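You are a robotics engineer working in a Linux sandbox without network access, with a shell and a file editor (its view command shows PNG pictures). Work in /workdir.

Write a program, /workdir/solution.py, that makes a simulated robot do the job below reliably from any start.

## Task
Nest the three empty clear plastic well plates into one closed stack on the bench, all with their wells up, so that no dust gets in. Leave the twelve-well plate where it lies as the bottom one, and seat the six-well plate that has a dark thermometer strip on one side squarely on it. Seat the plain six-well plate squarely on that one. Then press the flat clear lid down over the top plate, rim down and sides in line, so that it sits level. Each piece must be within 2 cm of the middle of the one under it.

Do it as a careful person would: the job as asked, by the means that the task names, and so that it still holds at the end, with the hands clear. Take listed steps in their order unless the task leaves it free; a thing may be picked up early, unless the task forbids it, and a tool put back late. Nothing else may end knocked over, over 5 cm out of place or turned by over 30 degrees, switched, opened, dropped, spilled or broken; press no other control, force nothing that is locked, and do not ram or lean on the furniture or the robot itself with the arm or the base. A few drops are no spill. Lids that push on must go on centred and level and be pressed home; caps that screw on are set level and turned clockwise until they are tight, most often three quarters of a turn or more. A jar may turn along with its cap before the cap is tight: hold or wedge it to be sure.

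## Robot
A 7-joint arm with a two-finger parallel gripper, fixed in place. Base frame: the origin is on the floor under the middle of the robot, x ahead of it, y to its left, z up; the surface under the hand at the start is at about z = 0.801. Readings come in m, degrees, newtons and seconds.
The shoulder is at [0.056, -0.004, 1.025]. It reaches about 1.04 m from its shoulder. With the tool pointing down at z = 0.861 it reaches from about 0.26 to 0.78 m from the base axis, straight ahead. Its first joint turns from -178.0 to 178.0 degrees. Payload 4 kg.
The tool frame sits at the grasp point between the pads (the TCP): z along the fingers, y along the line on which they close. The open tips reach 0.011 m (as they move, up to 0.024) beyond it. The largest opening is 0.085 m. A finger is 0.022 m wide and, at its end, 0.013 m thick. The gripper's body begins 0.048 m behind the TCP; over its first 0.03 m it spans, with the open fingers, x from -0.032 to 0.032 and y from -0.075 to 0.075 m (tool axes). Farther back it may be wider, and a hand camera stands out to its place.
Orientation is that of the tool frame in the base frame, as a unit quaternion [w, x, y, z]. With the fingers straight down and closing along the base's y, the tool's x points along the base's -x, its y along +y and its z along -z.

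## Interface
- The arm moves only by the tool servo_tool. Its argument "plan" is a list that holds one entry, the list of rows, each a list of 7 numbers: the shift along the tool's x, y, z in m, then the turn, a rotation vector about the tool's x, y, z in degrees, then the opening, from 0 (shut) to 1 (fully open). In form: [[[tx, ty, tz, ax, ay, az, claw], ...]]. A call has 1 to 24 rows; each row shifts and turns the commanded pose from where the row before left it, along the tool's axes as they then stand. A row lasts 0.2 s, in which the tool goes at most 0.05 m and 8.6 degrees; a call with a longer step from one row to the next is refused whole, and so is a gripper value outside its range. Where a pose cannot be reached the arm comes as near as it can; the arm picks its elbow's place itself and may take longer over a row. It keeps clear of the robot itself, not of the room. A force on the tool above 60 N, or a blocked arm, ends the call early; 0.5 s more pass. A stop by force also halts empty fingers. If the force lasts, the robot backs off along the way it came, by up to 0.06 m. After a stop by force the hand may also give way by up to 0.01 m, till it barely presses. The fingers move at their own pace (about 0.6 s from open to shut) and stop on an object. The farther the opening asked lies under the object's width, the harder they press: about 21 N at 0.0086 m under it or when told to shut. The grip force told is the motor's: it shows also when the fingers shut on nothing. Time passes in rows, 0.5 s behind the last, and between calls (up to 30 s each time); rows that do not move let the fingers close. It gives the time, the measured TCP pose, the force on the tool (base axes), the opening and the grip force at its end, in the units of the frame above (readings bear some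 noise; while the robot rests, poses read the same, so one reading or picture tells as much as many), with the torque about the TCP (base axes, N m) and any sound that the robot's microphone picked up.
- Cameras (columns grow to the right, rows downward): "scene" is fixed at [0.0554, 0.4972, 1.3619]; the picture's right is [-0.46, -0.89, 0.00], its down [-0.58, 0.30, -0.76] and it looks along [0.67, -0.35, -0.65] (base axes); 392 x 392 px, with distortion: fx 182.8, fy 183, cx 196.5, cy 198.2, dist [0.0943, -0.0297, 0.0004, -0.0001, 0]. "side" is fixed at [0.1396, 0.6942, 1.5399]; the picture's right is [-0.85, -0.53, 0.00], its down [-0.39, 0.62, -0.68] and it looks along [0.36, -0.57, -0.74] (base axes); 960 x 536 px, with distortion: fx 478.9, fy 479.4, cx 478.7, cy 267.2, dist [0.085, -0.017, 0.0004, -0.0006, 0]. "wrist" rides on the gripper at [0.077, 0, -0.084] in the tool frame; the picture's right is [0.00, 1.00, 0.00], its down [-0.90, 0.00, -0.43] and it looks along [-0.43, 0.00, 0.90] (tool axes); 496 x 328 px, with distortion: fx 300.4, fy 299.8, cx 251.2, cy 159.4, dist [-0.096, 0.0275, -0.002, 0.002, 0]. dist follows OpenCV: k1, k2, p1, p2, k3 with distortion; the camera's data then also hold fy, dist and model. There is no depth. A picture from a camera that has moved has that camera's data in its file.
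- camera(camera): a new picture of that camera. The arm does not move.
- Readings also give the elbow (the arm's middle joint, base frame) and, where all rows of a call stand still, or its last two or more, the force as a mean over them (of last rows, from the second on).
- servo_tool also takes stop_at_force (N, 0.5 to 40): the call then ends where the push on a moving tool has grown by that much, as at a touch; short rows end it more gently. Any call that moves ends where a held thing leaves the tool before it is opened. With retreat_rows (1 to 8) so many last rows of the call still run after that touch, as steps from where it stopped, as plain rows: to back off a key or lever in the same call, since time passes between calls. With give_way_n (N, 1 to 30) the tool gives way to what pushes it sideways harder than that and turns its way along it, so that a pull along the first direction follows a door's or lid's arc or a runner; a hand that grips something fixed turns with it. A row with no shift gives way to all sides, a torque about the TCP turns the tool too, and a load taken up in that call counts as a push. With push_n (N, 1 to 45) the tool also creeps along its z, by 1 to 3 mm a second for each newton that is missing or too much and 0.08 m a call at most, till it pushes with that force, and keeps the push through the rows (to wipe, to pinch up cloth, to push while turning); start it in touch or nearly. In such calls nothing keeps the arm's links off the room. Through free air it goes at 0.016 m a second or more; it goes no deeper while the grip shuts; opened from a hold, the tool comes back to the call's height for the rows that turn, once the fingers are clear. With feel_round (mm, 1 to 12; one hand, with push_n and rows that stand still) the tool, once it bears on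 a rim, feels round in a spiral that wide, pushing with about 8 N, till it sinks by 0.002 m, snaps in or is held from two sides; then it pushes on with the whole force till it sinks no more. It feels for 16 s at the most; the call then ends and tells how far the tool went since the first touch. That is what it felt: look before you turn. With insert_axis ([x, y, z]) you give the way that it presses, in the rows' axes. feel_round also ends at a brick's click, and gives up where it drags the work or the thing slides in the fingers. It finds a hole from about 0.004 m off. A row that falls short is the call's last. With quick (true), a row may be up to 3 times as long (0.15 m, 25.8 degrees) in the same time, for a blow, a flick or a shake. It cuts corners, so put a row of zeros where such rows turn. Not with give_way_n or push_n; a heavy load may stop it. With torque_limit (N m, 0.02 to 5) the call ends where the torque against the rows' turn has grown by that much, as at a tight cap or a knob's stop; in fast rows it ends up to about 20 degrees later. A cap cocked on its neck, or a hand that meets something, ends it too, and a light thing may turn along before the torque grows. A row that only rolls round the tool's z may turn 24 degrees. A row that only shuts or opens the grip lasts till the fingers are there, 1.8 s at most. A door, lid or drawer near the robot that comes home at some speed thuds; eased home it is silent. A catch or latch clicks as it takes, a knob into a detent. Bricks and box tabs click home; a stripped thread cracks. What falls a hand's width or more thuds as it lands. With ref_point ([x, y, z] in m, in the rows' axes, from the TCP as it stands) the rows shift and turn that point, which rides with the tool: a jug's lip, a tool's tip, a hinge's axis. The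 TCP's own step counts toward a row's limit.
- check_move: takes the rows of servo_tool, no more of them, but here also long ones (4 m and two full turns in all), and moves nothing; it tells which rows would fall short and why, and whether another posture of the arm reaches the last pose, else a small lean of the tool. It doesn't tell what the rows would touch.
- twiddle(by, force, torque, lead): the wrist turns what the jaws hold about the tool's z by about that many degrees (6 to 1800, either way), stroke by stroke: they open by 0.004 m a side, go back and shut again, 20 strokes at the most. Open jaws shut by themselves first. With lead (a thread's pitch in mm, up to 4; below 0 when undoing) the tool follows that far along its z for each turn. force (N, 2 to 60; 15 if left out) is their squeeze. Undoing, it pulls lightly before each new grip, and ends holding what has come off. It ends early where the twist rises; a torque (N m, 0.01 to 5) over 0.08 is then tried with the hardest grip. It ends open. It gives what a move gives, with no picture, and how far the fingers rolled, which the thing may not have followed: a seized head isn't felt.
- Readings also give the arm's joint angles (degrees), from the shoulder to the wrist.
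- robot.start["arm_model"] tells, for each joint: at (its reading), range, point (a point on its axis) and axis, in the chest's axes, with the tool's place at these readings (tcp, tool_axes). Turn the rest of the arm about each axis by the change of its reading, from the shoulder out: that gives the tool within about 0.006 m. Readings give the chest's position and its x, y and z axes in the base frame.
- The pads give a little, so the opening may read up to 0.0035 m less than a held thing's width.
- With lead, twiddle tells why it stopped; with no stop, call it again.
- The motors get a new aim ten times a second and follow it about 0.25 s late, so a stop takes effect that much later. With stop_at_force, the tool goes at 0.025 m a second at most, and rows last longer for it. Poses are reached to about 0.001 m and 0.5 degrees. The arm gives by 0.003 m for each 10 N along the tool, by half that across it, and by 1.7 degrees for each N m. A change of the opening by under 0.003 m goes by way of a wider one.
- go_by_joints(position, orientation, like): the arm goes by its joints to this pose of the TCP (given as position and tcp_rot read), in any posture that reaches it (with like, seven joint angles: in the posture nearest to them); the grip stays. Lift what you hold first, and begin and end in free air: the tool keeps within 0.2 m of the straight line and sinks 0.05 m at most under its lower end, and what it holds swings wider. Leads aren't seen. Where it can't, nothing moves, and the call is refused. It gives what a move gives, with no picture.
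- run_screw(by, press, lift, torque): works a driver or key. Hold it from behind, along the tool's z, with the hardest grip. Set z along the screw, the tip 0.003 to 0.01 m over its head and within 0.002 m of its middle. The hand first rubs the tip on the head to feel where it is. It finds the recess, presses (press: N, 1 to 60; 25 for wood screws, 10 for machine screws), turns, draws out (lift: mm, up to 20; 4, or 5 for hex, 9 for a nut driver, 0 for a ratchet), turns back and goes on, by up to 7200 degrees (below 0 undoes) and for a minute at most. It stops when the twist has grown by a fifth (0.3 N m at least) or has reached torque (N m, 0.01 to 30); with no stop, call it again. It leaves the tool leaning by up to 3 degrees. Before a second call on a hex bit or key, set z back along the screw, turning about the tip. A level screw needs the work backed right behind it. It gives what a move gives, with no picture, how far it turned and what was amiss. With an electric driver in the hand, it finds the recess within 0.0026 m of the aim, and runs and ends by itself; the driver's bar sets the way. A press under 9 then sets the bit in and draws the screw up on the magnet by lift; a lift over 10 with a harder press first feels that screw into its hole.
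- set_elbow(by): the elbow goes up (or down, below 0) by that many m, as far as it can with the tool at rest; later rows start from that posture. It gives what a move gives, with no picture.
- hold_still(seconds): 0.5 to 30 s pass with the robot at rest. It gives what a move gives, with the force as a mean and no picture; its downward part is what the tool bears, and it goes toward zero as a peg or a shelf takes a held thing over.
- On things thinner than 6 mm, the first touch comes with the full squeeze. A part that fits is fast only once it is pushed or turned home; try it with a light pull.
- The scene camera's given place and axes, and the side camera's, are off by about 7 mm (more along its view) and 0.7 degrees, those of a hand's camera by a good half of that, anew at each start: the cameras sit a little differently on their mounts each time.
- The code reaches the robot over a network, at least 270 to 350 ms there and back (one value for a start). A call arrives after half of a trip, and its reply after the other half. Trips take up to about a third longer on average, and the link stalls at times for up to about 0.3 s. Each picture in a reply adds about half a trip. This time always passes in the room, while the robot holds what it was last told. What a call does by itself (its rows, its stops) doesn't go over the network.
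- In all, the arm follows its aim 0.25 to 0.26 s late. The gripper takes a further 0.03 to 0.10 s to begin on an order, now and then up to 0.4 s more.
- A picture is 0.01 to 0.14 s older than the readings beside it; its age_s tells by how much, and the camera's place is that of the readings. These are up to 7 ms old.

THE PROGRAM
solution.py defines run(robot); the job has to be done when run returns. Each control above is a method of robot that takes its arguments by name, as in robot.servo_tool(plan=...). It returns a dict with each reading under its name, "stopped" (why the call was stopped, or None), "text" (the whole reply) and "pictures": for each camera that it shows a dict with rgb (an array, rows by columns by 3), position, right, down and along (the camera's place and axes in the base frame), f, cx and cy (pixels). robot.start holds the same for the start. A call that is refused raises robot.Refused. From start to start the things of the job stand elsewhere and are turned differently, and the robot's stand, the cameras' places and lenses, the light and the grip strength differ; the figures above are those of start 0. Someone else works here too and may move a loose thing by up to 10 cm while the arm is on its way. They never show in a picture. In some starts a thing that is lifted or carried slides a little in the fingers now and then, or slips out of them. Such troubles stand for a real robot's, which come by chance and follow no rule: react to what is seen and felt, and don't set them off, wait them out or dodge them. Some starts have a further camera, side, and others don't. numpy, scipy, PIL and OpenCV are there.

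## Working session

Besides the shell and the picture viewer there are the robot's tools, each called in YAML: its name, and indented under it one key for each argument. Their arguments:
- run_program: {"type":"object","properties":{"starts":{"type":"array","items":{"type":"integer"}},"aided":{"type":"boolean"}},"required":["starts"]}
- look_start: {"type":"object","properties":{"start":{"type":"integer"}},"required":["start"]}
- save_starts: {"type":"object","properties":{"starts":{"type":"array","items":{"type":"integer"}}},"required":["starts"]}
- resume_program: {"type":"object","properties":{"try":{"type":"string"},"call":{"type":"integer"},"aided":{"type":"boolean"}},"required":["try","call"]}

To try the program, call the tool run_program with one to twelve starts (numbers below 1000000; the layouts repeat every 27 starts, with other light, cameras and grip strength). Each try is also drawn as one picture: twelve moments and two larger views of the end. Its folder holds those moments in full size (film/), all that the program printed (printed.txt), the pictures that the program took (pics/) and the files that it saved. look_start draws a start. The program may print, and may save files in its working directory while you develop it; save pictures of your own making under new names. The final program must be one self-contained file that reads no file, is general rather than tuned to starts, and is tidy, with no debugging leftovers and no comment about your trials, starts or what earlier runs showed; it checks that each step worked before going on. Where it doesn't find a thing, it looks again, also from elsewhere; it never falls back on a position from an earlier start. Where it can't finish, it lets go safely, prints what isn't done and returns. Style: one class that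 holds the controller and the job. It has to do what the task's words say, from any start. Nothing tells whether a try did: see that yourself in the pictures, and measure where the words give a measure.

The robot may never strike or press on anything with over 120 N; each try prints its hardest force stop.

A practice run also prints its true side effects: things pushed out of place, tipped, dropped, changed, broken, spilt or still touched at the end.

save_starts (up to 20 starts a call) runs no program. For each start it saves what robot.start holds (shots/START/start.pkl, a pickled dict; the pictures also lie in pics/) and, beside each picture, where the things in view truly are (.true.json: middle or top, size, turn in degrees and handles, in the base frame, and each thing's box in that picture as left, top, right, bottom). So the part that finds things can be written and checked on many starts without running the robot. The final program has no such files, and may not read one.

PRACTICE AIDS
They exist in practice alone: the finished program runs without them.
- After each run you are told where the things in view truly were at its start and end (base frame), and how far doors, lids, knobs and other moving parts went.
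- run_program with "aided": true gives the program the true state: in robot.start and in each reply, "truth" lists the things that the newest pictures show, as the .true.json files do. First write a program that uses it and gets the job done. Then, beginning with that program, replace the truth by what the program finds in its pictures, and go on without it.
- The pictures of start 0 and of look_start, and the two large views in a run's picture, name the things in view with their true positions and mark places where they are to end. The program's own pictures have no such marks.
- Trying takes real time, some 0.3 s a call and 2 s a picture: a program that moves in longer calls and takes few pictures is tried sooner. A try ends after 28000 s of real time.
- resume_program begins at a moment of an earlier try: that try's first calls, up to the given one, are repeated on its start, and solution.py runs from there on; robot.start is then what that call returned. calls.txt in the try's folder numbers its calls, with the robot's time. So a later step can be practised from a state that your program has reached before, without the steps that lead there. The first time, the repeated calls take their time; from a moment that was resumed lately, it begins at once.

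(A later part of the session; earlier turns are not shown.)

View /workdir/runs/058_start2006/film.png

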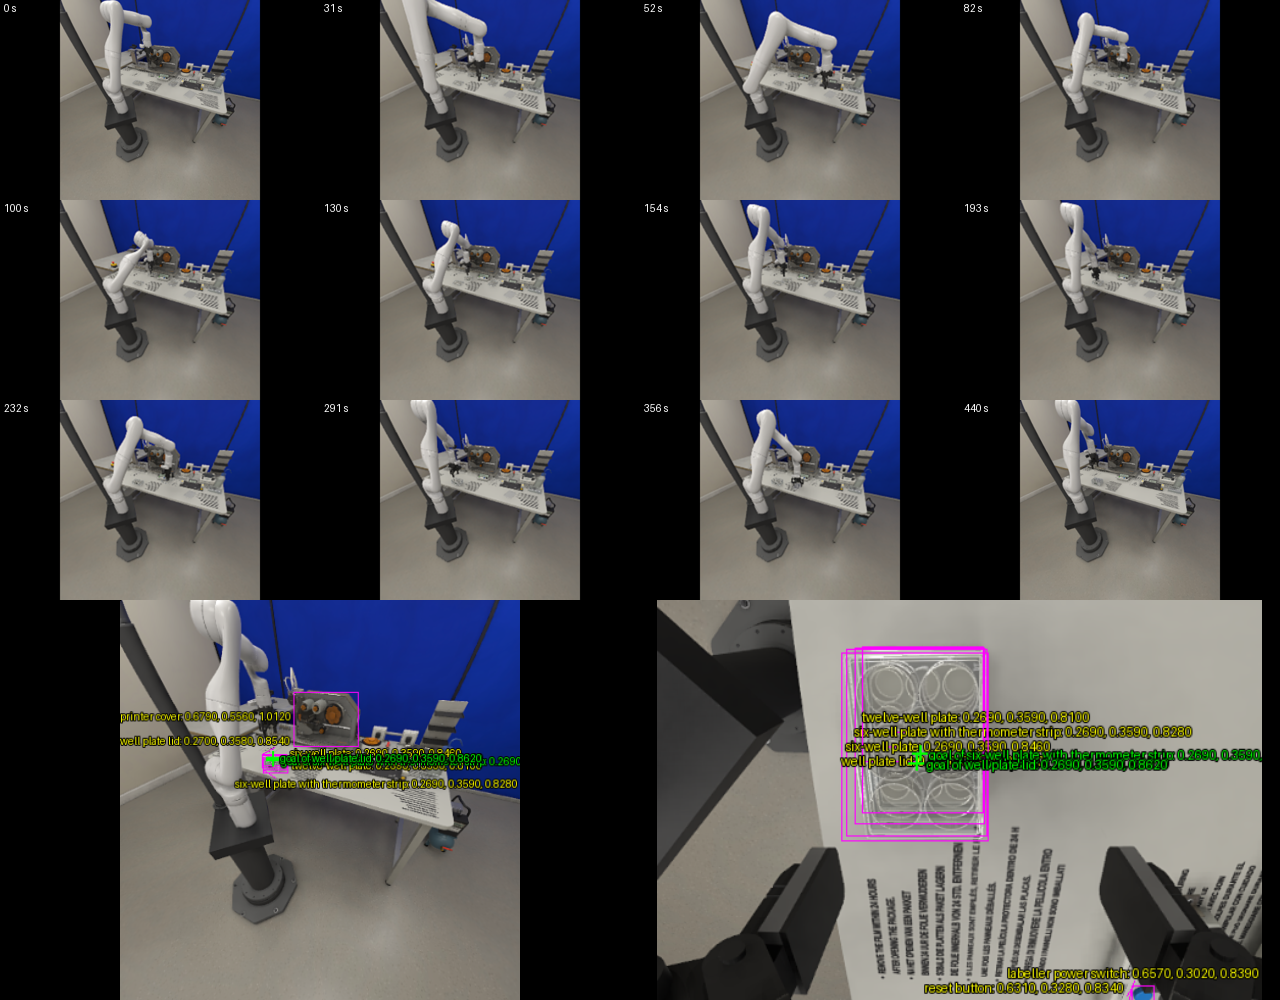

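```bash
cd /workdir; ls runs/058_start2006 runs/058_start2006/film; cat runs/058_start2006/printed.txt; ls runs/058_start2006/pics | head -80
```

```text
runs/058_start2006:
calls.txt
film
film.png
pics
printed.txt
solution.py

runs/058_start2006/film:
00_0s.png
01_31s.png
02_52s.png
03_82s.png
04_100s.png
05_130s.png
06_154s.png
07_193s.png
08_232s.png
09_291s.png
10_356s.png
11_440s.png
Trying again: the move was stopped: stopped in row 7: the held thing left the tool; the commanded pose is now the measured one.
Trying again: the move was stopped: stopped in row 8: the held thing left the tool; the commanded pose is now the measured one.
Trying again: the move was stopped: stopped in row 12: the held thing left the tool; the commanded pose is now the measured one.
The stack is closed.
000_scene.json
000_scene.png
000_side.json
000_side.png
000_wrist.json
000_wrist.png
002_wrist.json
002_wrist.png
005_wrist.json
005_wrist.png
008_wrist.json
008_wrist.png
010_wrist.json
010_wrist.png
013_wrist.json
013_wrist.png
015_wrist.json
015_wrist.png
018_wrist.json
018_wrist.png
020_wrist.json
020_wrist.png
023_wrist.json
023_wrist.png
025_wrist.json
025_wrist.png
028_wrist.json
028_wrist.png
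030_wrist.json
030_wrist.png
033_wrist.json
033_wrist.png
035_wrist.json
035_wrist.png
042_wrist.json
042_wrist.png
045_wrist.json
045_wrist.png
047_wrist.json
047_wrist.png
050_wrist.json
050_wrist.png
055_wrist.json
055_wrist.png
057_wrist.json
057_wrist.png
061_wrist.json
061_wrist.png
063_wrist.json
063_wrist.png
072_wrist.json
072_wrist.png
080_wrist.json
080_wrist.png
083_wrist.json
083_wrist.png
085_wrist.json
085_wrist.png
087_wrist.json
087_wrist.png
090_wrist.json
090_wrist.png
098_wrist.json
098_wrist.png
105_wrist.json
105_wrist.png
107_wrist.json
107_wrist.png
115_wrist.json
115_wrist.png
121_wrist.json
121_wrist.png
134_wrist.json
134_wrist.png
139_wrist.json
139_wrist.png
150_wrist.json
150_wrist.png
158_wrist.json
158_wrist.png
```

run_program:
  starts: [2012,2013,2014,2015,2016,2017,2018,2019,2020,2021,2022,2023]

```text
start 2012: the program ran to its end; ended at 383 s after 186 calls; force stops 0; side effects: none; picture: runs/059_start2012/film.png
truly, at the start (base frame, m): six-well plate with thermometer strip middle [0.434, 0.467, 0.81], turned 114.0 degrees; twelve-well plate middle [0.319, 0.349, 0.81], turned 62.0 degrees; six-well plate middle [0.674, 0.186, 0.81], turned 90.0 degrees; well plate lid middle [0.814, -0.105, 0.805], turned -115.0 degrees; feed button middle [0.604, 0.355, 0.834], slid to -0.0 (shut 0.0, open 0.004); apply button middle [0.578, 0.381, 0.834], slid to -0.0 (shut 0.0, open 0.004); reset button middle [0.631, 0.328, 0.834], slid to -0.0 (shut 0.0, open 0.004); labeller power switch middle [0.657, 0.302, 0.839], turned to 60.0 degrees (shut 0.0, open 60.0); printer cover middle [0.679, 0.556, 1.012], turned to -0.0 degrees (shut 0.0, open 165.0); print head lever middle [0.535, 0.666, 0.994], turned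 to -0.0 degrees (shut 0.0, open 85.0); ribbon supply knob middle [0.676, 0.632, 1.054], turned to 0.0 degrees (shut 0.0, open 360.0)
truly, at the end (base frame, m): six-well plate with thermometer strip middle [0.313, 0.344, 0.828], turned -118.0 degrees; twelve-well plate middle [0.313, 0.344, 0.81], turned 62.0 degrees; six-well plate middle [0.313, 0.344, 0.846], turned -118.0 degrees; well plate lid middle [0.312, 0.344, 0.854], turned 62.0 degrees; apply button middle [0.578, 0.381, 0.834], slid to -0.0 (shut 0.0, open 0.004); feed button middle [0.604, 0.355, 0.834], slid to -0.0 (shut 0.0, open 0.004); reset button middle [0.631, 0.328, 0.834], slid to -0.0 (shut 0.0, open 0.004); print head lever middle [0.535, 0.666, 0.994], turned to -0.0 degrees (shut 0.0, open 85.0); labeller power switch middle [0.657, 0.302, 0.839], turned to 60.0 degrees (shut 0.0, open 60.0); printer cover middle [0.679, 0.556, 1.012], turned to -0.0 degrees (shut 0.0, open 165.0); ribbon take-up knob middle [0.608, 0.697, 1.053], turned to 0.0 degrees (shut 0.0, open 360.0); ribbon supply knob middle [0.676, 0.632, 1.054], turned to 0.0 degrees (shut 0.0, open 360.0)
truly, parts that move: feed button slides from 0 (shut) to 4 (open) mm: -0 at the start, -0 to -0 on the way, -0 at the end; apply button slides from 0 (shut) to 4 (open) mm: -0 at the start, -0 to -0 on the way, -0 at the end; reset button slides from 0 (shut) to 4 (open) mm: -0 at the start, -0 to -0 on the way, -0 at the end; labeller power switch turns from 0 (shut) to 60 (open) degrees: 60 at the start, 60 to 60 on the way, 60 at the end; printer cover turns from 0 (shut) to 165 (open) degrees: -0 at the start, -0 to -0 on the way, -0 at the end; print head lever turns from 0 (shut) to 85 (open) degrees: -0 at the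 start, -0 to -0 on the way, -0 at the end; ribbon supply knob turns from 0 (shut) to 360 (open) degrees: 0 at the start, 0 to 0 on the way, 0 at the end; liner rewind knob turns from 0 (shut) to 360 (open) degrees: 0 at the start, 0 to 0 on the way, 0 at the end
The stack is closed.

start 2013: the program ran to its end; ended at 302 s after 142 calls; force stops 0; side effects: none; picture: runs/059_start2013/film.png
truly, at the start (base frame, m): six-well plate with thermometer strip middle [0.33, 0.531, 0.81], turned 51.0 degrees; twelve-well plate middle [0.361, 0.199, 0.81], turned 32.0 degrees; six-well plate middle [0.614, 0.216, 0.81], turned -1.0 degrees; well plate lid middle [0.614, -0.116, 0.805], turned -97.0 degrees; labeller power switch middle [0.586, 0.302, 0.839], turned to 60.0 degrees (shut 0.0, open 60.0); reset button middle [0.56, 0.328, 0.834], slid to -0.0 (shut 0.0, open 0.004); feed button middle [0.533, 0.355, 0.834], slid to -0.0 (shut 0.0, open 0.004); apply button middle [0.507, 0.381, 0.834], slid to -0.0 (shut 0.0, open 0.004); printer cover middle [0.608, 0.556, 1.012], turned to -0.0 degrees (shut 0.0, open 165.0)
truly, at the end (base frame, m): six-well plate with thermometer strip middle [0.359, 0.198, 0.828], turned -148.0 degrees; twelve-well plate middle [0.359, 0.198, 0.81], turned 32.0 degrees; six-well plate middle [0.359, 0.198, 0.846], turned -148.0 degrees; well plate lid middle [0.359, 0.197, 0.854], turned 32.0 degrees; feed button middle [0.533, 0.355, 0.834], slid to -0.0 (shut 0.0, open 0.004); reset button middle [0.56, 0.328, 0.834], slid to -0.0 (shut 0.0, open 0.004); apply button middle [0.507, 0.381, 0.834], slid to -0.0 (shut 0.0, open 0.004); labeller power switch middle [0.586, 0.302, 0.839], turned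 to 60.0 degrees (shut 0.0, open 60.0); printer cover middle [0.608, 0.556, 1.012], turned to -0.0 degrees (shut 0.0, open 165.0); liner rewind knob middle [0.639, 0.599, 0.916], turned to 0.0 degrees (shut 0.0, open 360.0); label reel middle [0.694, 0.565, 1.012], turned -45.0 degrees; ribbon supply knob middle [0.605, 0.632, 1.054], turned to 0.0 degrees (shut 0.0, open 360.0)
truly, parts that move: labeller power switch turns from 0 (shut) to 60 (open) degrees: 60 at the start, 60 to 60 on the way, 60 at the end; reset button slides from 0 (shut) to 4 (open) mm: -0 at the start, -0 to -0 on the way, -0 at the end; feed button slides from 0 (shut) to 4 (open) mm: -0 at the start, -0 to -0 on the way, -0 at the end; apply button slides from 0 (shut) to 4 (open) mm: -0 at the start, -0 to -0 on the way, -0 at the end; printer cover turns from 0 (shut) to 165 (open) degrees: -0 at the start, -0 to -0 on the way, -0 at the end; liner rewind knob turns from 0 (shut) to 360 (open) degrees: 0 at the start, 0 to 0 on the way, 0 at the end; ribbon take-up knob turns from 0 (shut) to 360 (open) degrees: 0 at the start, 0 to 0 on the way, 0 at the end; ribbon supply knob turns from 0 (shut) to 360 (open) degrees: 0 at the start, 0 to 0 on the way, 0 at the end
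The stack is closed.

start 2014: the program ran to its end; ended at 297 s after 147 calls; force stops 0; side effects: none; picture: runs/059_start2014/film.png
truly, at the start (base frame, m): six-well plate with thermometer strip middle [0.447, 0.438, 0.81], turned -29.0 degrees; twelve-well plate middle [0.38, 0.079, 0.81], turned 83.0 degrees; six-well plate middle [0.636, 0.106, 0.81], turned 27.0 degrees; well plate lid middle [0.658, -0.087, 0.805], turned 4.0 degrees; apply button middle [0.507, 0.311, 0.834], slid to -0.0 (shut 0.0, open 0.004); print head lever middle [0.465, 0.595, 0.994], turned to -0.0 degrees (shut 0.0, open 85.0); feed button middle [0.533, 0.284, 0.834], slid to -0.0 (shut 0.0, open 0.004); printer cover middle [0.608, 0.485, 1.012], turned to -0.0 degrees (shut 0.0, open 165.0); reset button middle [0.56, 0.258, 0.834], slid to -0.0 (shut 0.0, open 0.004); ribbon take-up knob middle [0.538, 0.626, 1.053], turned to 0.0 degrees (shut 0.0, open 360.0); ribbon supply knob middle [0.605, 0.562, 1.054], turned to 0.0 degrees (shut 0.0, open 360.0); labeller power switch middle [0.586, 0.231, 0.839], turned to 60.0 degrees (shut 0.0, open 60.0); print head middle [0.525, 0.643, 0.961], slid to -0.0 (shut 0.0, open 0.01); liner rewind knob middle [0.639, 0.528, 0.916], turned to 0.0 degrees (shut 0.0, open 360.0); label reel middle [0.694, 0.494, 1.012], turned -45.0 degrees
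truly, at the end (base frame, m): six-well plate with thermometer strip middle [0.376, 0.078, 0.828], turned -97.0 degrees; twelve-well plate middle [0.376, 0.079, 0.81], turned 83.0 degrees; six-well plate middle [0.376, 0.078, 0.846], turned 83.0 degrees; well plate lid middle [0.376, 0.078, 0.854], turned 83.0 degrees; labeller power switch middle [0.586, 0.231, 0.839], turned to 60.0 degrees (shut 0.0, open 60.0); reset button middle [0.56, 0.258, 0.834], slid to -0.0 (shut 0.0, open 0.004); feed button middle [0.533, 0.284, 0.834], slid to -0.0 (shut 0.0, open 0.004); apply button middle [0.507, 0.311, 0.834], slid to -0.0 (shut 0.0, open 0.004); printer cover middle [0.608, 0.485, 1.012], turned to -0.0 degrees (shut 0.0, open 165.0); label reel middle [0.694, 0.494, 1.012], turned -45.0 degrees; liner rewind knob middle [0.639, 0.528, 0.916], turned to 0.0 degrees (shut 0.0, open 360.0)
truly, parts that move: apply button slides from 0 (shut) to 4 (open) mm: -0 at the start, -0 to -0 on the way, -0 at the end; print head lever turns from 0 (shut) to 85 (open) degrees: -0 at the start, -0 to -0 on the way, -0 at the end; feed button slides from 0 (shut) to 4 (open) mm: -0 at the start, -0 to -0 on the way, -0 at the end; printer cover turns from 0 (shut) to 165 (open) degrees: -0 at the start, -0 to -0 on the way, -0 at the end; reset button slides from 0 (shut) to 4 (open) mm: -0 at the start, -0 to -0 on the way, -0 at the end; ribbon take-up knob turns from 0 (shut) to 360 (open) degrees: 0 at the start, 0 to 0 on the way, 0 at the end; ribbon supply knob turns from 0 (shut) to 360 (open) degrees: 0 at the start, 0 to 0 on the way, 0 at the end; labeller power switch turns from 0 (shut) to 60 (open) degrees: 60 at the start, 60 to 60 on the way, 60 at the end
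The stack is closed.

start 2015: the program ran to its end; ended at 269 s after 141 calls; force stops 0; side effects: none; picture: runs/059_start2015/film.png
truly, at the start (base frame, m): six-well plate with thermometer strip middle [0.51, 0.388, 0.811], turned 7.0 degrees; twelve-well plate middle [0.435, 0.178, 0.81], turned -60.0 degrees; six-well plate middle [0.713, 0.12, 0.81], turned -16.0 degrees; well plate lid middle [0.619, -0.007, 0.805], turned 173.0 degrees; apply button middle [0.578, 0.311, 0.834], slid to -0.0 (shut 0.0, open 0.004); feed button middle [0.604, 0.284, 0.834], slid to -0.0 (shut 0.0, open 0.004); reset button middle [0.631, 0.258, 0.834], slid to -0.0 (shut 0.0, open 0.004); labeller power switch middle [0.657, 0.231, 0.839], turned to 60.0 degrees (shut 0.0, open 60.0); printer cover middle [0.679, 0.485, 1.012], turned to -0.0 degrees (shut 0.0, open 165.0); print head lever middle [0.535, 0.595, 0.994], turned to -0.0 degrees (shut 0.0, open 85.0); ribbon supply knob middle [0.676, 0.562, 1.054], turned to 0.0 degrees (shut 0.0, open 360.0)
truly, at the end (base frame, m): six-well plate with thermometer strip middle [0.432, 0.178, 0.828], turned -61.0 degrees; twelve-well plate middle [0.433, 0.178, 0.81], turned -61.0 degrees; six-well plate middle [0.433, 0.178, 0.846], turned -61.0 degrees; well plate lid middle [0.432, 0.178, 0.854], turned 119.0 degrees; apply button middle [0.578, 0.311, 0.834], slid to -0.0 (shut 0.0, open 0.004); feed button middle [0.604, 0.284, 0.834], slid to -0.0 (shut 0.0, open 0.004); reset button middle [0.631, 0.258, 0.834], slid to -0.0 (shut 0.0, open 0.004); labeller power switch middle [0.657, 0.231, 0.839], turned to 60.0 degrees (shut 0.0, open 60.0); printer cover middle [0.679,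 0.485, 1.012], turned to -0.0 degrees (shut 0.0, open 165.0); print head lever middle [0.535, 0.595, 0.994], turned to -0.0 degrees (shut 0.0, open 85.0); liner rewind knob middle [0.71, 0.528, 0.916], turned to 0.0 degrees (shut 0.0, open 360.0); ribbon supply knob middle [0.676, 0.562, 1.054], turned to 0.0 degrees (shut 0.0, open 360.0); label reel middle [0.765, 0.494, 1.012], turned -45.0 degrees
truly, parts that move: apply button slides from 0 (shut) to 4 (open) mm: -0 at the start, -0 to -0 on the way, -0 at the end; feed button slides from 0 (shut) to 4 (open) mm: -0 at the start, -0 to -0 on the way, -0 at the end; reset button slides from 0 (shut) to 4 (open) mm: -0 at the start, -0 to -0 on the way, -0 at the end; labeller power switch turns from 0 (shut) to 60 (open) degrees: 60 at the start, 60 to 60 on the way, 60 at the end; printer cover turns from 0 (shut) to 165 (open) degrees: -0 at the start, -0 to -0 on the way, -0 at the end; print head lever turns from 0 (shut) to 85 (open) degrees: -0 at the start, -0 to -0 on the way, -0 at the end; ribbon supply knob turns from 0 (shut) to 360 (open) degrees: 0 at the start, 0 to 0 on the way, 0 at the end; liner rewind knob turns from 0 (shut) to 360 (open) degrees: 0 at the start, 0 to 0 on the way, 0 at the end
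The stack is closed.

start 2016: the program ran to its end; ended at 279 s after 142 calls; force stops 0; side effects: none; picture: runs/059_start2016/film.png
truly, at the start (base frame, m): six-well plate with thermometer strip middle [0.461, 0.403, 0.81], turned -106.0 degrees; twelve-well plate middle [0.483, 0.104, 0.81], turned 138.0 degrees; six-well plate middle [0.629, 0.156, 0.81], turned 33.0 degrees; well plate lid middle [0.686, -0.053, 0.805], turned 168.0 degrees
truly, at the end (base frame, m): six-well plate with thermometer strip middle [0.481, 0.108, 0.828], turned -42.0 degrees; twelve-well plate middle [0.482, 0.108, 0.81], turned 138.0 degrees; six-well plate middle [0.481, 0.108, 0.846], turned 138.0 degrees; well plate lid middle [0.481, 0.107, 0.854], turned 138.0 degrees; labeller power switch middle [0.621, 0.267, 0.839], turned to 60.0 degrees (shut 0.0, open 60.0); reset button middle [0.595, 0.293, 0.834], slid to -0.0 (shut 0.0, open 0.004); feed button middle [0.569, 0.319, 0.834], slid to -0.0 (shut 0.0, open 0.004); apply button middle [0.542, 0.346, 0.834], slid to -0.0 (shut 0.0, open 0.004); printer cover middle [0.644, 0.521, 1.012], turned to -0.0 degrees (shut 0.0, open 165.0)
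truly, parts that move: apply button slides from 0 (shut) to 4 (open) mm: -0 at the start, -0 to -0 on the way, -0 at the end; feed button slides from 0 (shut) to 4 (open) mm: -0 at the start, -0 to -0 on the way, -0 at the end; reset button slides from 0 (shut) to 4 (open) mm: -0 at the start, -0 to -0 on the way, -0 at the end; labeller power switch turns from 0 (shut) to 60 (open) degrees: 60 at the start, 60 to 60 on the way, 60 at the end; print head lever turns from 0 (shut) to 85 (open) degrees: -0 at the start, -0 to -0 on the way, -0 at the end; printer cover turns from 0 (shut) to 165 (open) degrees: -0 at the start, -0 to -0 on the way, -0 at the end; liner rewind knob turns from 0 (shut) to 360 (open) degrees: 0 at the start, 0 to 0 on the way, 0 at the end; print head slides from 0 (shut) to 10 (open) mm: -0 at the start, -0 to -0 on the way, -0 at the end
The stack is closed.

start 2017: the program ran to its end; ended at 329 s after 165 calls; force stops 0; side effects: none; picture: runs/059_start2017/film.png
truly, at the start (base frame, m): six-well plate with thermometer strip middle [0.494, 0.418, 0.81], turned -21.0 degrees; twelve-well plate middle [0.53, 0.115, 0.81], turned -40.0 degrees; six-well plate middle [0.688, 0.154, 0.811], turned 52.0 degrees; well plate lid middle [0.669, -0.081, 0.805], turned -135.0 degrees; apply button middle [0.578, 0.31, 0.834], slid to -0.0 (shut 0.0, open 0.004); print head lever middle [0.536, 0.595, 0.994], turned to -0.0 degrees (shut 0.0, open 85.0); feed button middle [0.604, 0.284, 0.834], slid to -0.0 (shut 0.0, open 0.004); reset button middle [0.631, 0.257, 0.834], slid to -0.0 (shut 0.0, open 0.004); printer cover middle [0.679, 0.485, 1.012], turned to -0.0 degrees (shut 0.0, open 165.0); labeller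 power switch middle [0.657, 0.231, 0.839], turned to 60.0 degrees (shut 0.0, open 60.0); ribbon take-up knob middle [0.609, 0.626, 1.053], turned to 0.0 degrees (shut 0.0, open 360.0); ribbon supply knob middle [0.676, 0.561, 1.054], turned to 0.0 degrees (shut 0.0, open 360.0); print head middle [0.596, 0.643, 0.961], slid to -0.0 (shut 0.0, open 0.01)
truly, at the end (base frame, m): six-well plate with thermometer strip middle [0.536, 0.115, 0.828], turned -40.0 degrees; twelve-well plate middle [0.536, 0.115, 0.81], turned -40.0 degrees; six-well plate middle [0.536, 0.115, 0.846], turned 140.0 degrees; well plate lid middle [0.537, 0.115, 0.854], turned -40.0 degrees; labeller power switch middle [0.657, 0.231, 0.839], turned to 60.0 degrees (shut 0.0, open 60.0); reset button middle [0.631, 0.257, 0.834], slid to -0.0 (shut 0.0, open 0.004); feed button middle [0.604, 0.284, 0.834], slid to -0.0 (shut 0.0, open 0.004); apply button middle [0.578, 0.31, 0.834], slid to -0.0 (shut 0.0, open 0.004); printer cover middle [0.679, 0.485, 1.012], turned to -0.0 degrees (shut 0.0, open 165.0)
truly, parts that move: apply button slides from 0 (shut) to 4 (open) mm: -0 at the start, -0 to -0 on the way, -0 at the end; print head lever turns from 0 (shut) to 85 (open) degrees: -0 at the start, -0 to -0 on the way, -0 at the end; feed button slides from 0 (shut) to 4 (open) mm: -0 at the start, -0 to -0 on the way, -0 at the end; reset button slides from 0 (shut) to 4 (open) mm: -0 at the start, -0 to -0 on the way, -0 at the end; printer cover turns from 0 (shut) to 165 (open) degrees: -0 at the start, -0 to -0 on the way, -0 at the end; labeller power switch turns from 0 (shut) to 60 (open) degrees: 60 at the start, 60 to 60 on the way, 60 at the end; ribbon take-up knob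 turns from 0 (shut) to 360 (open) degrees: 0 at the start, 0 to 0 on the way, 0 at the end; ribbon supply knob turns from 0 (shut) to 360 (open) degrees: 0 at the start, 0 to 0 on the way, 0 at the end
The stack is closed.

start 2018: the program ran to its end; ended at 381 s after 189 calls; force stops 0; side effects: none; picture: runs/059_start2018/film.png
truly, at the start (base frame, m): six-well plate with thermometer strip middle [0.61, -0.064, 0.811], turned 3.0 degrees; twelve-well plate middle [0.364, -0.055, 0.81], turned -74.0 degrees; six-well plate middle [0.628, -0.347, 0.811], turned -83.0 degrees; well plate lid middle [0.411, -0.655, 0.805], turned -176.0 degrees; print head lever middle [0.8, 0.092, 0.994], turned to -0.0 degrees (shut 0.0, open 85.0); apply button middle [0.628, -0.139, 0.834], slid to -0.0 (shut 0.0, open 0.004); feed button middle [0.628, -0.177, 0.834], slid to -0.0 (shut 0.0, open 0.004); reset button middle [0.628, -0.214, 0.834], slid to -0.0 (shut 0.0, open 0.004); printer cover middle [0.823, -0.087, 1.012], turned to -0.0 degrees (shut 0.0, open 165.0); ribbon take-up knob middle [0.873, 0.062, 1.053], turned to 0.0 degrees (shut 0.0, open 360.0); print head middle [0.876, 0.083, 0.961], slid to -0.0 (shut 0.0, open 0.01); labeller power switch middle [0.628, -0.251, 0.839], turned to 60.0 degrees (shut 0.0, open 60.0); ribbon supply knob middle [0.875, -0.031, 1.054], turned to 0.0 degrees (shut 0.0, open 360.0)
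truly, at the end (base frame, m): six-well plate with thermometer strip middle [0.357, -0.052, 0.828], turned -75.0 degrees; twelve-well plate middle [0.357, -0.052, 0.81], turned -75.0 degrees; six-well plate middle [0.357, -0.052, 0.846], turned -75.0 degrees; well plate lid middle [0.356, -0.051, 0.854], turned -75.0 degrees; apply button middle [0.628, -0.139, 0.834], slid to -0.0 (shut 0.0, open 0.004); feed button middle [0.628, -0.177, 0.834], slid to -0.0 (shut 0.0, open 0.004); reset button middle [0.628, -0.214, 0.834], slid to -0.0 (shut 0.0, open 0.004); labeller power switch middle [0.628, -0.251, 0.839], turned to 60.0 degrees (shut 0.0, open 60.0); printer cover middle [0.823, -0.087, 1.012], turned to -0.0 degrees (shut 0.0, open 165.0); print head lever middle [0.8, 0.092, 0.994], turned to -0.0 degrees (shut 0.0, open 85.0); ribbon supply knob middle [0.875, -0.031, 1.054], turned to 0.0 degrees (shut 0.0, open 360.0); liner rewind knob middle [0.875, -0.079, 0.916], turned to 0.0 degrees (shut 0.0, open 360.0); ribbon take-up knob middle [0.873, 0.062, 1.053], turned to 0.0 degrees (shut 0.0, open 360.0); label reel middle [0.89, -0.142, 1.012], turned -90.0 degrees; print head middle [0.876, 0.083, 0.961], slid to -0.0 (shut 0.0, open 0.01)
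truly, parts that move: print head lever turns from 0 (shut) to 85 (open) degrees: -0 at the start, -0 to -0 on the way, -0 at the end; apply button slides from 0 (shut) to 4 (open) mm: -0 at the start, -0 to -0 on the way, -0 at the end; feed button slides from 0 (shut) to 4 (open) mm: -0 at the start, -0 to -0 on the way, -0 at the end; reset button slides from 0 (shut) to 4 (open) mm: -0 at the start, -0 to -0 on the way, -0 at the end; printer cover turns from 0 (shut) to 165 (open) degrees: -0 at the start, -0 to -0 on the way, -0 at the end; ribbon take-up knob turns from 0 (shut) to 360 (open) degrees: 0 at the start, 0 to 0 on the way, 0 at the end; print head slides from 0 (shut) to 10 (open) mm: -0 at the start, -0 to -0 on the way, -0 at the end; labeller power switch turns from 0 (shut) to 60 (open) degrees: 60 at the start, 60 to 60 on the way, 60 at the end
Trying again: the move was stopped: stopped in row 1: the held thing left the tool; the commanded pose is now the measured one.
Trying again: the move was stopped: stopped in row 8: the held thing left the tool; the commanded pose is now the measured one.
The stack is closed.

start 2019: the program ran to its end; ended at 380 s after 181 calls; force stops 0; side effects: none; picture: runs/059_start2019/film.png
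truly, at the start (base frame, m): six-well plate with thermometer strip middle [0.49, 0.481, 0.81], turned -104.0 degrees; twelve-well plate middle [0.417, 0.143, 0.81], turned 52.0 degrees; six-well plate middle [0.757, 0.155, 0.81], turned -36.0 degrees; well plate lid middle [0.762, -0.118, 0.805], turned 143.0 degrees
truly, at the end (base frame, m): six-well plate with thermometer strip middle [0.411, 0.142, 0.828], turned -127.0 degrees; twelve-well plate middle [0.412, 0.142, 0.81], turned 53.0 degrees; six-well plate middle [0.412, 0.142, 0.846], turned -127.0 degrees; well plate lid middle [0.411, 0.142, 0.854], turned 53.0 degrees; feed button middle [0.639, 0.32, 0.834], slid to -0.0 (shut 0.0, open 0.004); apply button middle [0.613, 0.346, 0.834], slid to -0.0 (shut 0.0, open 0.004); reset button middle [0.666, 0.293, 0.834], slid to -0.0 (shut 0.0, open 0.004); labeller power switch middle [0.692, 0.267, 0.839], turned to 60.0 degrees (shut 0.0, open 60.0); printer cover middle [0.714, 0.521, 1.012], turned to -0.0 degrees (shut 0.0, open 165.0)
truly, parts that move: apply button slides from 0 (shut) to 4 (open) mm: -0 at the start, -0 to -0 on the way, -0 at the end; feed button slides from 0 (shut) to 4 (open) mm: -0 at the start, -0 to -0 on the way, -0 at the end; reset button slides from 0 (shut) to 4 (open) mm: -0 at the start, -0 to -0 on the way, -0 at the end; print head lever turns from 0 (shut) to 85 (open) degrees: -0 at the start, -0 to -0 on the way, -0 at the end; labeller power switch turns from 0 (shut) to 60 (open) degrees: 60 at the start, 60 to 60 on the way, 60 at the end; printer cover turns from 0 (shut) to 165 (open) degrees: -0 at the start, -0 to -0 on the way, -0 at the end; read button slides from 0 (shut) to 4 (open) mm: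 -0 at the start, -0 to -0 on the way, -0 at the end; air valve lever turns from 0 (shut) to 90 (open) degrees: 0 at the start, 0 to 0 on the way, 0 at the end
The stack is closed.

start 2020: the program ran to its end; ended at 288 s after 148 calls; force stops 0; side effects: none; picture: runs/059_start2020/film.png
truly, at the start (base frame, m): six-well plate with thermometer strip middle [0.423, 0.364, 0.81], turned -81.0 degrees; twelve-well plate middle [0.59, 0.086, 0.81], turned -169.0 degrees; six-well plate middle [0.711, 0.176, 0.81], turned -40.0 degrees; well plate lid middle [0.745, -0.114, 0.805], turned 49.0 degrees; apply button middle [0.542, 0.346, 0.834], slid to -0.0 (shut 0.0, open 0.004); feed button middle [0.569, 0.319, 0.834], slid to -0.0 (shut 0.0, open 0.004); reset button middle [0.595, 0.293, 0.834], slid to -0.0 (shut 0.0, open 0.004); labeller power switch middle [0.622, 0.267, 0.839], turned to 60.0 degrees (shut 0.0, open 60.0); printer cover middle [0.644, 0.52, 1.012], turned to -0.0 degrees (shut 0.0, open 165.0); print head lever middle [0.5, 0.631, 0.994], turned to -0.0 degrees (shut 0.0, open 85.0); liner rewind knob middle [0.675, 0.563, 0.916], turned to 0.0 degrees (shut 0.0, open 360.0); ribbon supply knob middle [0.641, 0.597, 1.054], turned to 0.0 degrees (shut 0.0, open 360.0); label reel middle [0.73, 0.529, 1.012], turned -45.0 degrees; ribbon take-up knob middle [0.573, 0.661, 1.053], turned to 0.0 degrees (shut 0.0, open 360.0); print head middle [0.561, 0.678, 0.961], slid to -0.0 (shut 0.0, open 0.01)
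truly, at the end (base frame, m): six-well plate with thermometer strip middle [0.592, 0.085, 0.828], turned -169.0 degrees; twelve-well plate middle [0.592, 0.085, 0.81], turned -169.0 degrees; six-well plate middle [0.592, 0.085, 0.846], turned -169.0 degrees; well plate lid middle [0.593, 0.085, 0.854], turned -169.0 degrees; labeller power switch middle [0.622, 0.267, 0.839], turned to 60.0 degrees (shut 0.0, open 60.0); reset button middle [0.595, 0.293, 0.834], slid to -0.0 (shut 0.0, open 0.004); feed button middle [0.569, 0.319, 0.834], slid to -0.0 (shut 0.0, open 0.004); apply button middle [0.542, 0.346, 0.834], slid to -0.0 (shut 0.0, open 0.004)
truly, parts that move: apply button slides from 0 (shut) to 4 (open) mm: -0 at the start, -0 to -0 on the way, -0 at the end; feed button slides from 0 (shut) to 4 (open) mm: -0 at the start, -0 to -0 on the way, -0 at the end; reset button slides from 0 (shut) to 4 (open) mm: -0 at the start, -0 to -0 on the way, -0 at the end; labeller power switch turns from 0 (shut) to 60 (open) degrees: 60 at the start, 60 to 60 on the way, 60 at the end; printer cover turns from 0 (shut) to 165 (open) degrees: -0 at the start, -0 to -0 on the way, -0 at the end; print head lever turns from 0 (shut) to 85 (open) degrees: -0 at the start, -0 to -0 on the way, -0 at the end; liner rewind knob turns from 0 (shut) to 360 (open) degrees: 0 at the start, 0 to 0 on the way, 0 at the end; ribbon supply knob turns from 0 (shut) to 360 (open) degrees: 0 at the start, 0 to 0 on the way, 0 at the end
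The stack is closed.

start 2021: the program ran to its end; ended at 357 s after 177 calls; force stops 0; side effects: none; picture: runs/059_start2021/film.png
truly, at the start (base frame, m): six-well plate with thermometer strip middle [0.375, 0.453, 0.81], turned 112.0 degrees; twelve-well plate middle [0.358, 0.151, 0.81], turned 116.0 degrees; six-well plate middle [0.667, 0.13, 0.81], turned 128.0 degrees; well plate lid middle [0.713, -0.208, 0.805], turned -113.0 degrees; labeller power switch middle [0.586, 0.231, 0.839], turned to 60.0 degrees (shut 0.0, open 60.0); reset button middle [0.56, 0.258, 0.834], slid to -0.0 (shut 0.0, open 0.004); feed button middle [0.533, 0.284, 0.834], slid to -0.0 (shut 0.0, open 0.004); apply button middle [0.507, 0.311, 0.834], slid to -0.0 (shut 0.0, open 0.004)
truly, at the end (base frame, m): six-well plate with thermometer strip middle [0.359, 0.148, 0.828], turned 116.0 degrees; twelve-well plate middle [0.359, 0.148, 0.81], turned 116.0 degrees; six-well plate middle [0.359, 0.148, 0.846], turned 116.0 degrees; well plate lid middle [0.359, 0.149, 0.854], turned -64.0 degrees; feed button middle [0.533, 0.284, 0.834], slid to -0.0 (shut 0.0, open 0.004); reset button middle [0.56, 0.258, 0.834], slid to -0.0 (shut 0.0, open 0.004); apply button middle [0.507, 0.311, 0.834], slid to -0.0 (shut 0.0, open 0.004); labeller power switch middle [0.586, 0.231, 0.839], turned to 60.0 degrees (shut 0.0, open 60.0); printer cover middle [0.608, 0.485, 1.012], turned to -0.0 degrees (shut 0.0, open 165.0); label reel middle [0.694, 0.494, 1.012], turned -45.0 degrees; ribbon supply knob middle [0.605, 0.562, 1.054], turned to 0.0 degrees (shut 0.0, open 360.0); ribbon take-up knob middle [0.538, 0.626, 1.053], turned to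 0.0 degrees (shut 0.0, open 360.0)
truly, parts that move: labeller power switch turns from 0 (shut) to 60 (open) degrees: 60 at the start, 60 to 60 on the way, 60 at the end; reset button slides from 0 (shut) to 4 (open) mm: -0 at the start, -0 to -0 on the way, -0 at the end; feed button slides from 0 (shut) to 4 (open) mm: -0 at the start, -0 to -0 on the way, -0 at the end; apply button slides from 0 (shut) to 4 (open) mm: -0 at the start, -0 to -0 on the way, -0 at the end; printer cover turns from 0 (shut) to 165 (open) degrees: -0 at the start, -0 to -0 on the way, -0 at the end; ribbon take-up knob turns from 0 (shut) to 360 (open) degrees: 0 at the start, 0 to 0 on the way, 0 at the end; ribbon supply knob turns from 0 (shut) to 360 (open) degrees: 0 at the start, 0 to 0 on the way, 0 at the end; liner rewind knob turns from 0 (shut) to 360 (open) degrees: 0 at the start, 0 to 0 on the way, 0 at the end
The stack is closed.

start 2022: the program ran to its end; ended at 316 s after 163 calls; force stops 0; side effects: none; picture: runs/059_start2022/film.png
truly, at the start (base frame, m): six-well plate with thermometer strip middle [0.289, 0.526, 0.81], turned 126.0 degrees; twelve-well plate middle [0.424, 0.117, 0.81], turned -147.0 degrees; six-well plate middle [0.633, 0.193, 0.81], turned 79.0 degrees; well plate lid middle [0.71, -0.15, 0.805], turned -99.0 degrees; feed button middle [0.533, 0.355, 0.834], slid to -0.0 (shut 0.0, open 0.004); reset button middle [0.56, 0.328, 0.834], slid to -0.0 (shut 0.0, open 0.004); apply button middle [0.507, 0.381, 0.834], slid to -0.0 (shut 0.0, open 0.004); labeller power switch middle [0.586, 0.302, 0.839], turned to 60.0 degrees (shut 0.0, open 60.0); printer cover middle [0.608, 0.556, 1.012], turned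 to -0.0 degrees (shut 0.0, open 165.0)
truly, at the end (base frame, m): six-well plate with thermometer strip middle [0.419, 0.12, 0.828], turned -147.0 degrees; twelve-well plate middle [0.42, 0.12, 0.81], turned -147.0 degrees; six-well plate middle [0.419, 0.12, 0.846], turned -147.0 degrees; well plate lid middle [0.419, 0.12, 0.854], turned -147.0 degrees; labeller power switch middle [0.586, 0.302, 0.839], turned to 60.0 degrees (shut 0.0, open 60.0); reset button middle [0.56, 0.328, 0.834], slid to -0.0 (shut 0.0, open 0.004); feed button middle [0.533, 0.355, 0.834], slid to -0.0 (shut 0.0, open 0.004); apply button middle [0.507, 0.381, 0.834], slid to -0.0 (shut 0.0, open 0.004); printer cover middle [0.608, 0.556, 1.012], turned to -0.0 degrees (shut 0.0, open 165.0)
truly, parts that move: feed button slides from 0 (shut) to 4 (open) mm: -0 at the start, -0 to -0 on the way, -0 at the end; reset button slides from 0 (shut) to 4 (open) mm: -0 at the start, -0 to -0 on the way, -0 at the end; apply button slides from 0 (shut) to 4 (open) mm: -0 at the start, -0 to -0 on the way, -0 at the end; labeller power switch turns from 0 (shut) to 60 (open) degrees: 60 at the start, 60 to 60 on the way, 60 at the end; printer cover turns from 0 (shut) to 165 (open) degrees: -0 at the start, -0 to -0 on the way, -0 at the end; print head lever turns from 0 (shut) to 85 (open) degrees: -0 at the start, -0 to -0 on the way, -0 at the end; read button slides from 0 (shut) to 4 (open) mm: -0 at the start, -0 to -0 on the way, -0 at the end; liner rewind knob turns from 0 (shut) to 360 (open) degrees: 0 at the start, 0 to 0 on the way, 0 at the end
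The stack is closed.

start 2023: the program ran to its end; ended at 367 s after 187 calls; force stops 0; side effects: none; picture: runs/059_start2023/film.png
truly, at the start (base frame, m): six-well plate with thermometer strip middle [0.41, 0.397, 0.81], turned -25.0 degrees; twelve-well plate middle [0.382, 0.151, 0.81], turned -58.0 degrees; six-well plate middle [0.667, 0.159, 0.81], turned 41.0 degrees; well plate lid middle [0.673, -0.166, 0.805], turned -151.0 degrees; labeller power switch middle [0.621, 0.267, 0.839], turned to 60.0 degrees (shut 0.0, open 60.0); reset button middle [0.595, 0.293, 0.834], slid to -0.0 (shut 0.0, open 0.004); feed button middle [0.569, 0.319, 0.834], slid to -0.0 (shut 0.0, open 0.004); apply button middle [0.542, 0.346, 0.834], slid to -0.0 (shut 0.0, open 0.004)
truly, at the end (base frame, m): six-well plate with thermometer strip middle [0.384, 0.155, 0.828], turned -58.0 degrees; twelve-well plate middle [0.384, 0.155, 0.81], turned -58.0 degrees; six-well plate middle [0.384, 0.155, 0.846], turned 122.0 degrees; well plate lid middle [0.383, 0.155, 0.854], turned -58.0 degrees; feed button middle [0.569, 0.319, 0.834], slid to -0.0 (shut 0.0, open 0.004); reset button middle [0.595, 0.293, 0.834], slid to -0.0 (shut 0.0, open 0.004); apply button middle [0.542, 0.346, 0.834], slid to -0.0 (shut 0.0, open 0.004); labeller power switch middle [0.621, 0.267, 0.839], turned to 60.0 degrees (shut 0.0, open 60.0); printer cover middle [0.644, 0.521, 1.012], turned to -0.0 degrees (shut 0.0, open 165.0); label reel middle [0.73, 0.529, 1.012], turned -45.0 degrees
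truly, parts that move: labeller power switch turns from 0 (shut) to 60 (open) degrees: 60 at the start, 60 to 60 on the way, 60 at the end; reset button slides from 0 (shut) to 4 (open) mm: -0 at the start, -0 to -0 on the way, -0 at the end; feed button slides from 0 (shut) to 4 (open) mm: -0 at the start, -0 to -0 on the way, -0 at the end; apply button slides from 0 (shut) to 4 (open) mm: -0 at the start, -0 to -0 on the way, -0 at the end; printer cover turns from 0 (shut) to 165 (open) degrees: -0 at the start, -0 to -0 on the way, -0 at the end; read button slides from 0 (shut) to 4 (open) mm: -0 at the start, -0 to -0 on the way, -0 at the end; shaker power switch turns from 0 (shut) to 60 (open) degrees: -0 at the start, -0 to -0 on the way, -0 at the end; ribbon supply knob turns from 0 (shut) to 360 (open) degrees: 0 at the start, 0 to 0 on the way, 0 at the end
Trying again: the move was stopped: stopped in row 8: the held thing left the tool; the commanded pose is now the measured one.
Trying again: the lid did not come up with the fingers.
The stack is closed.
```

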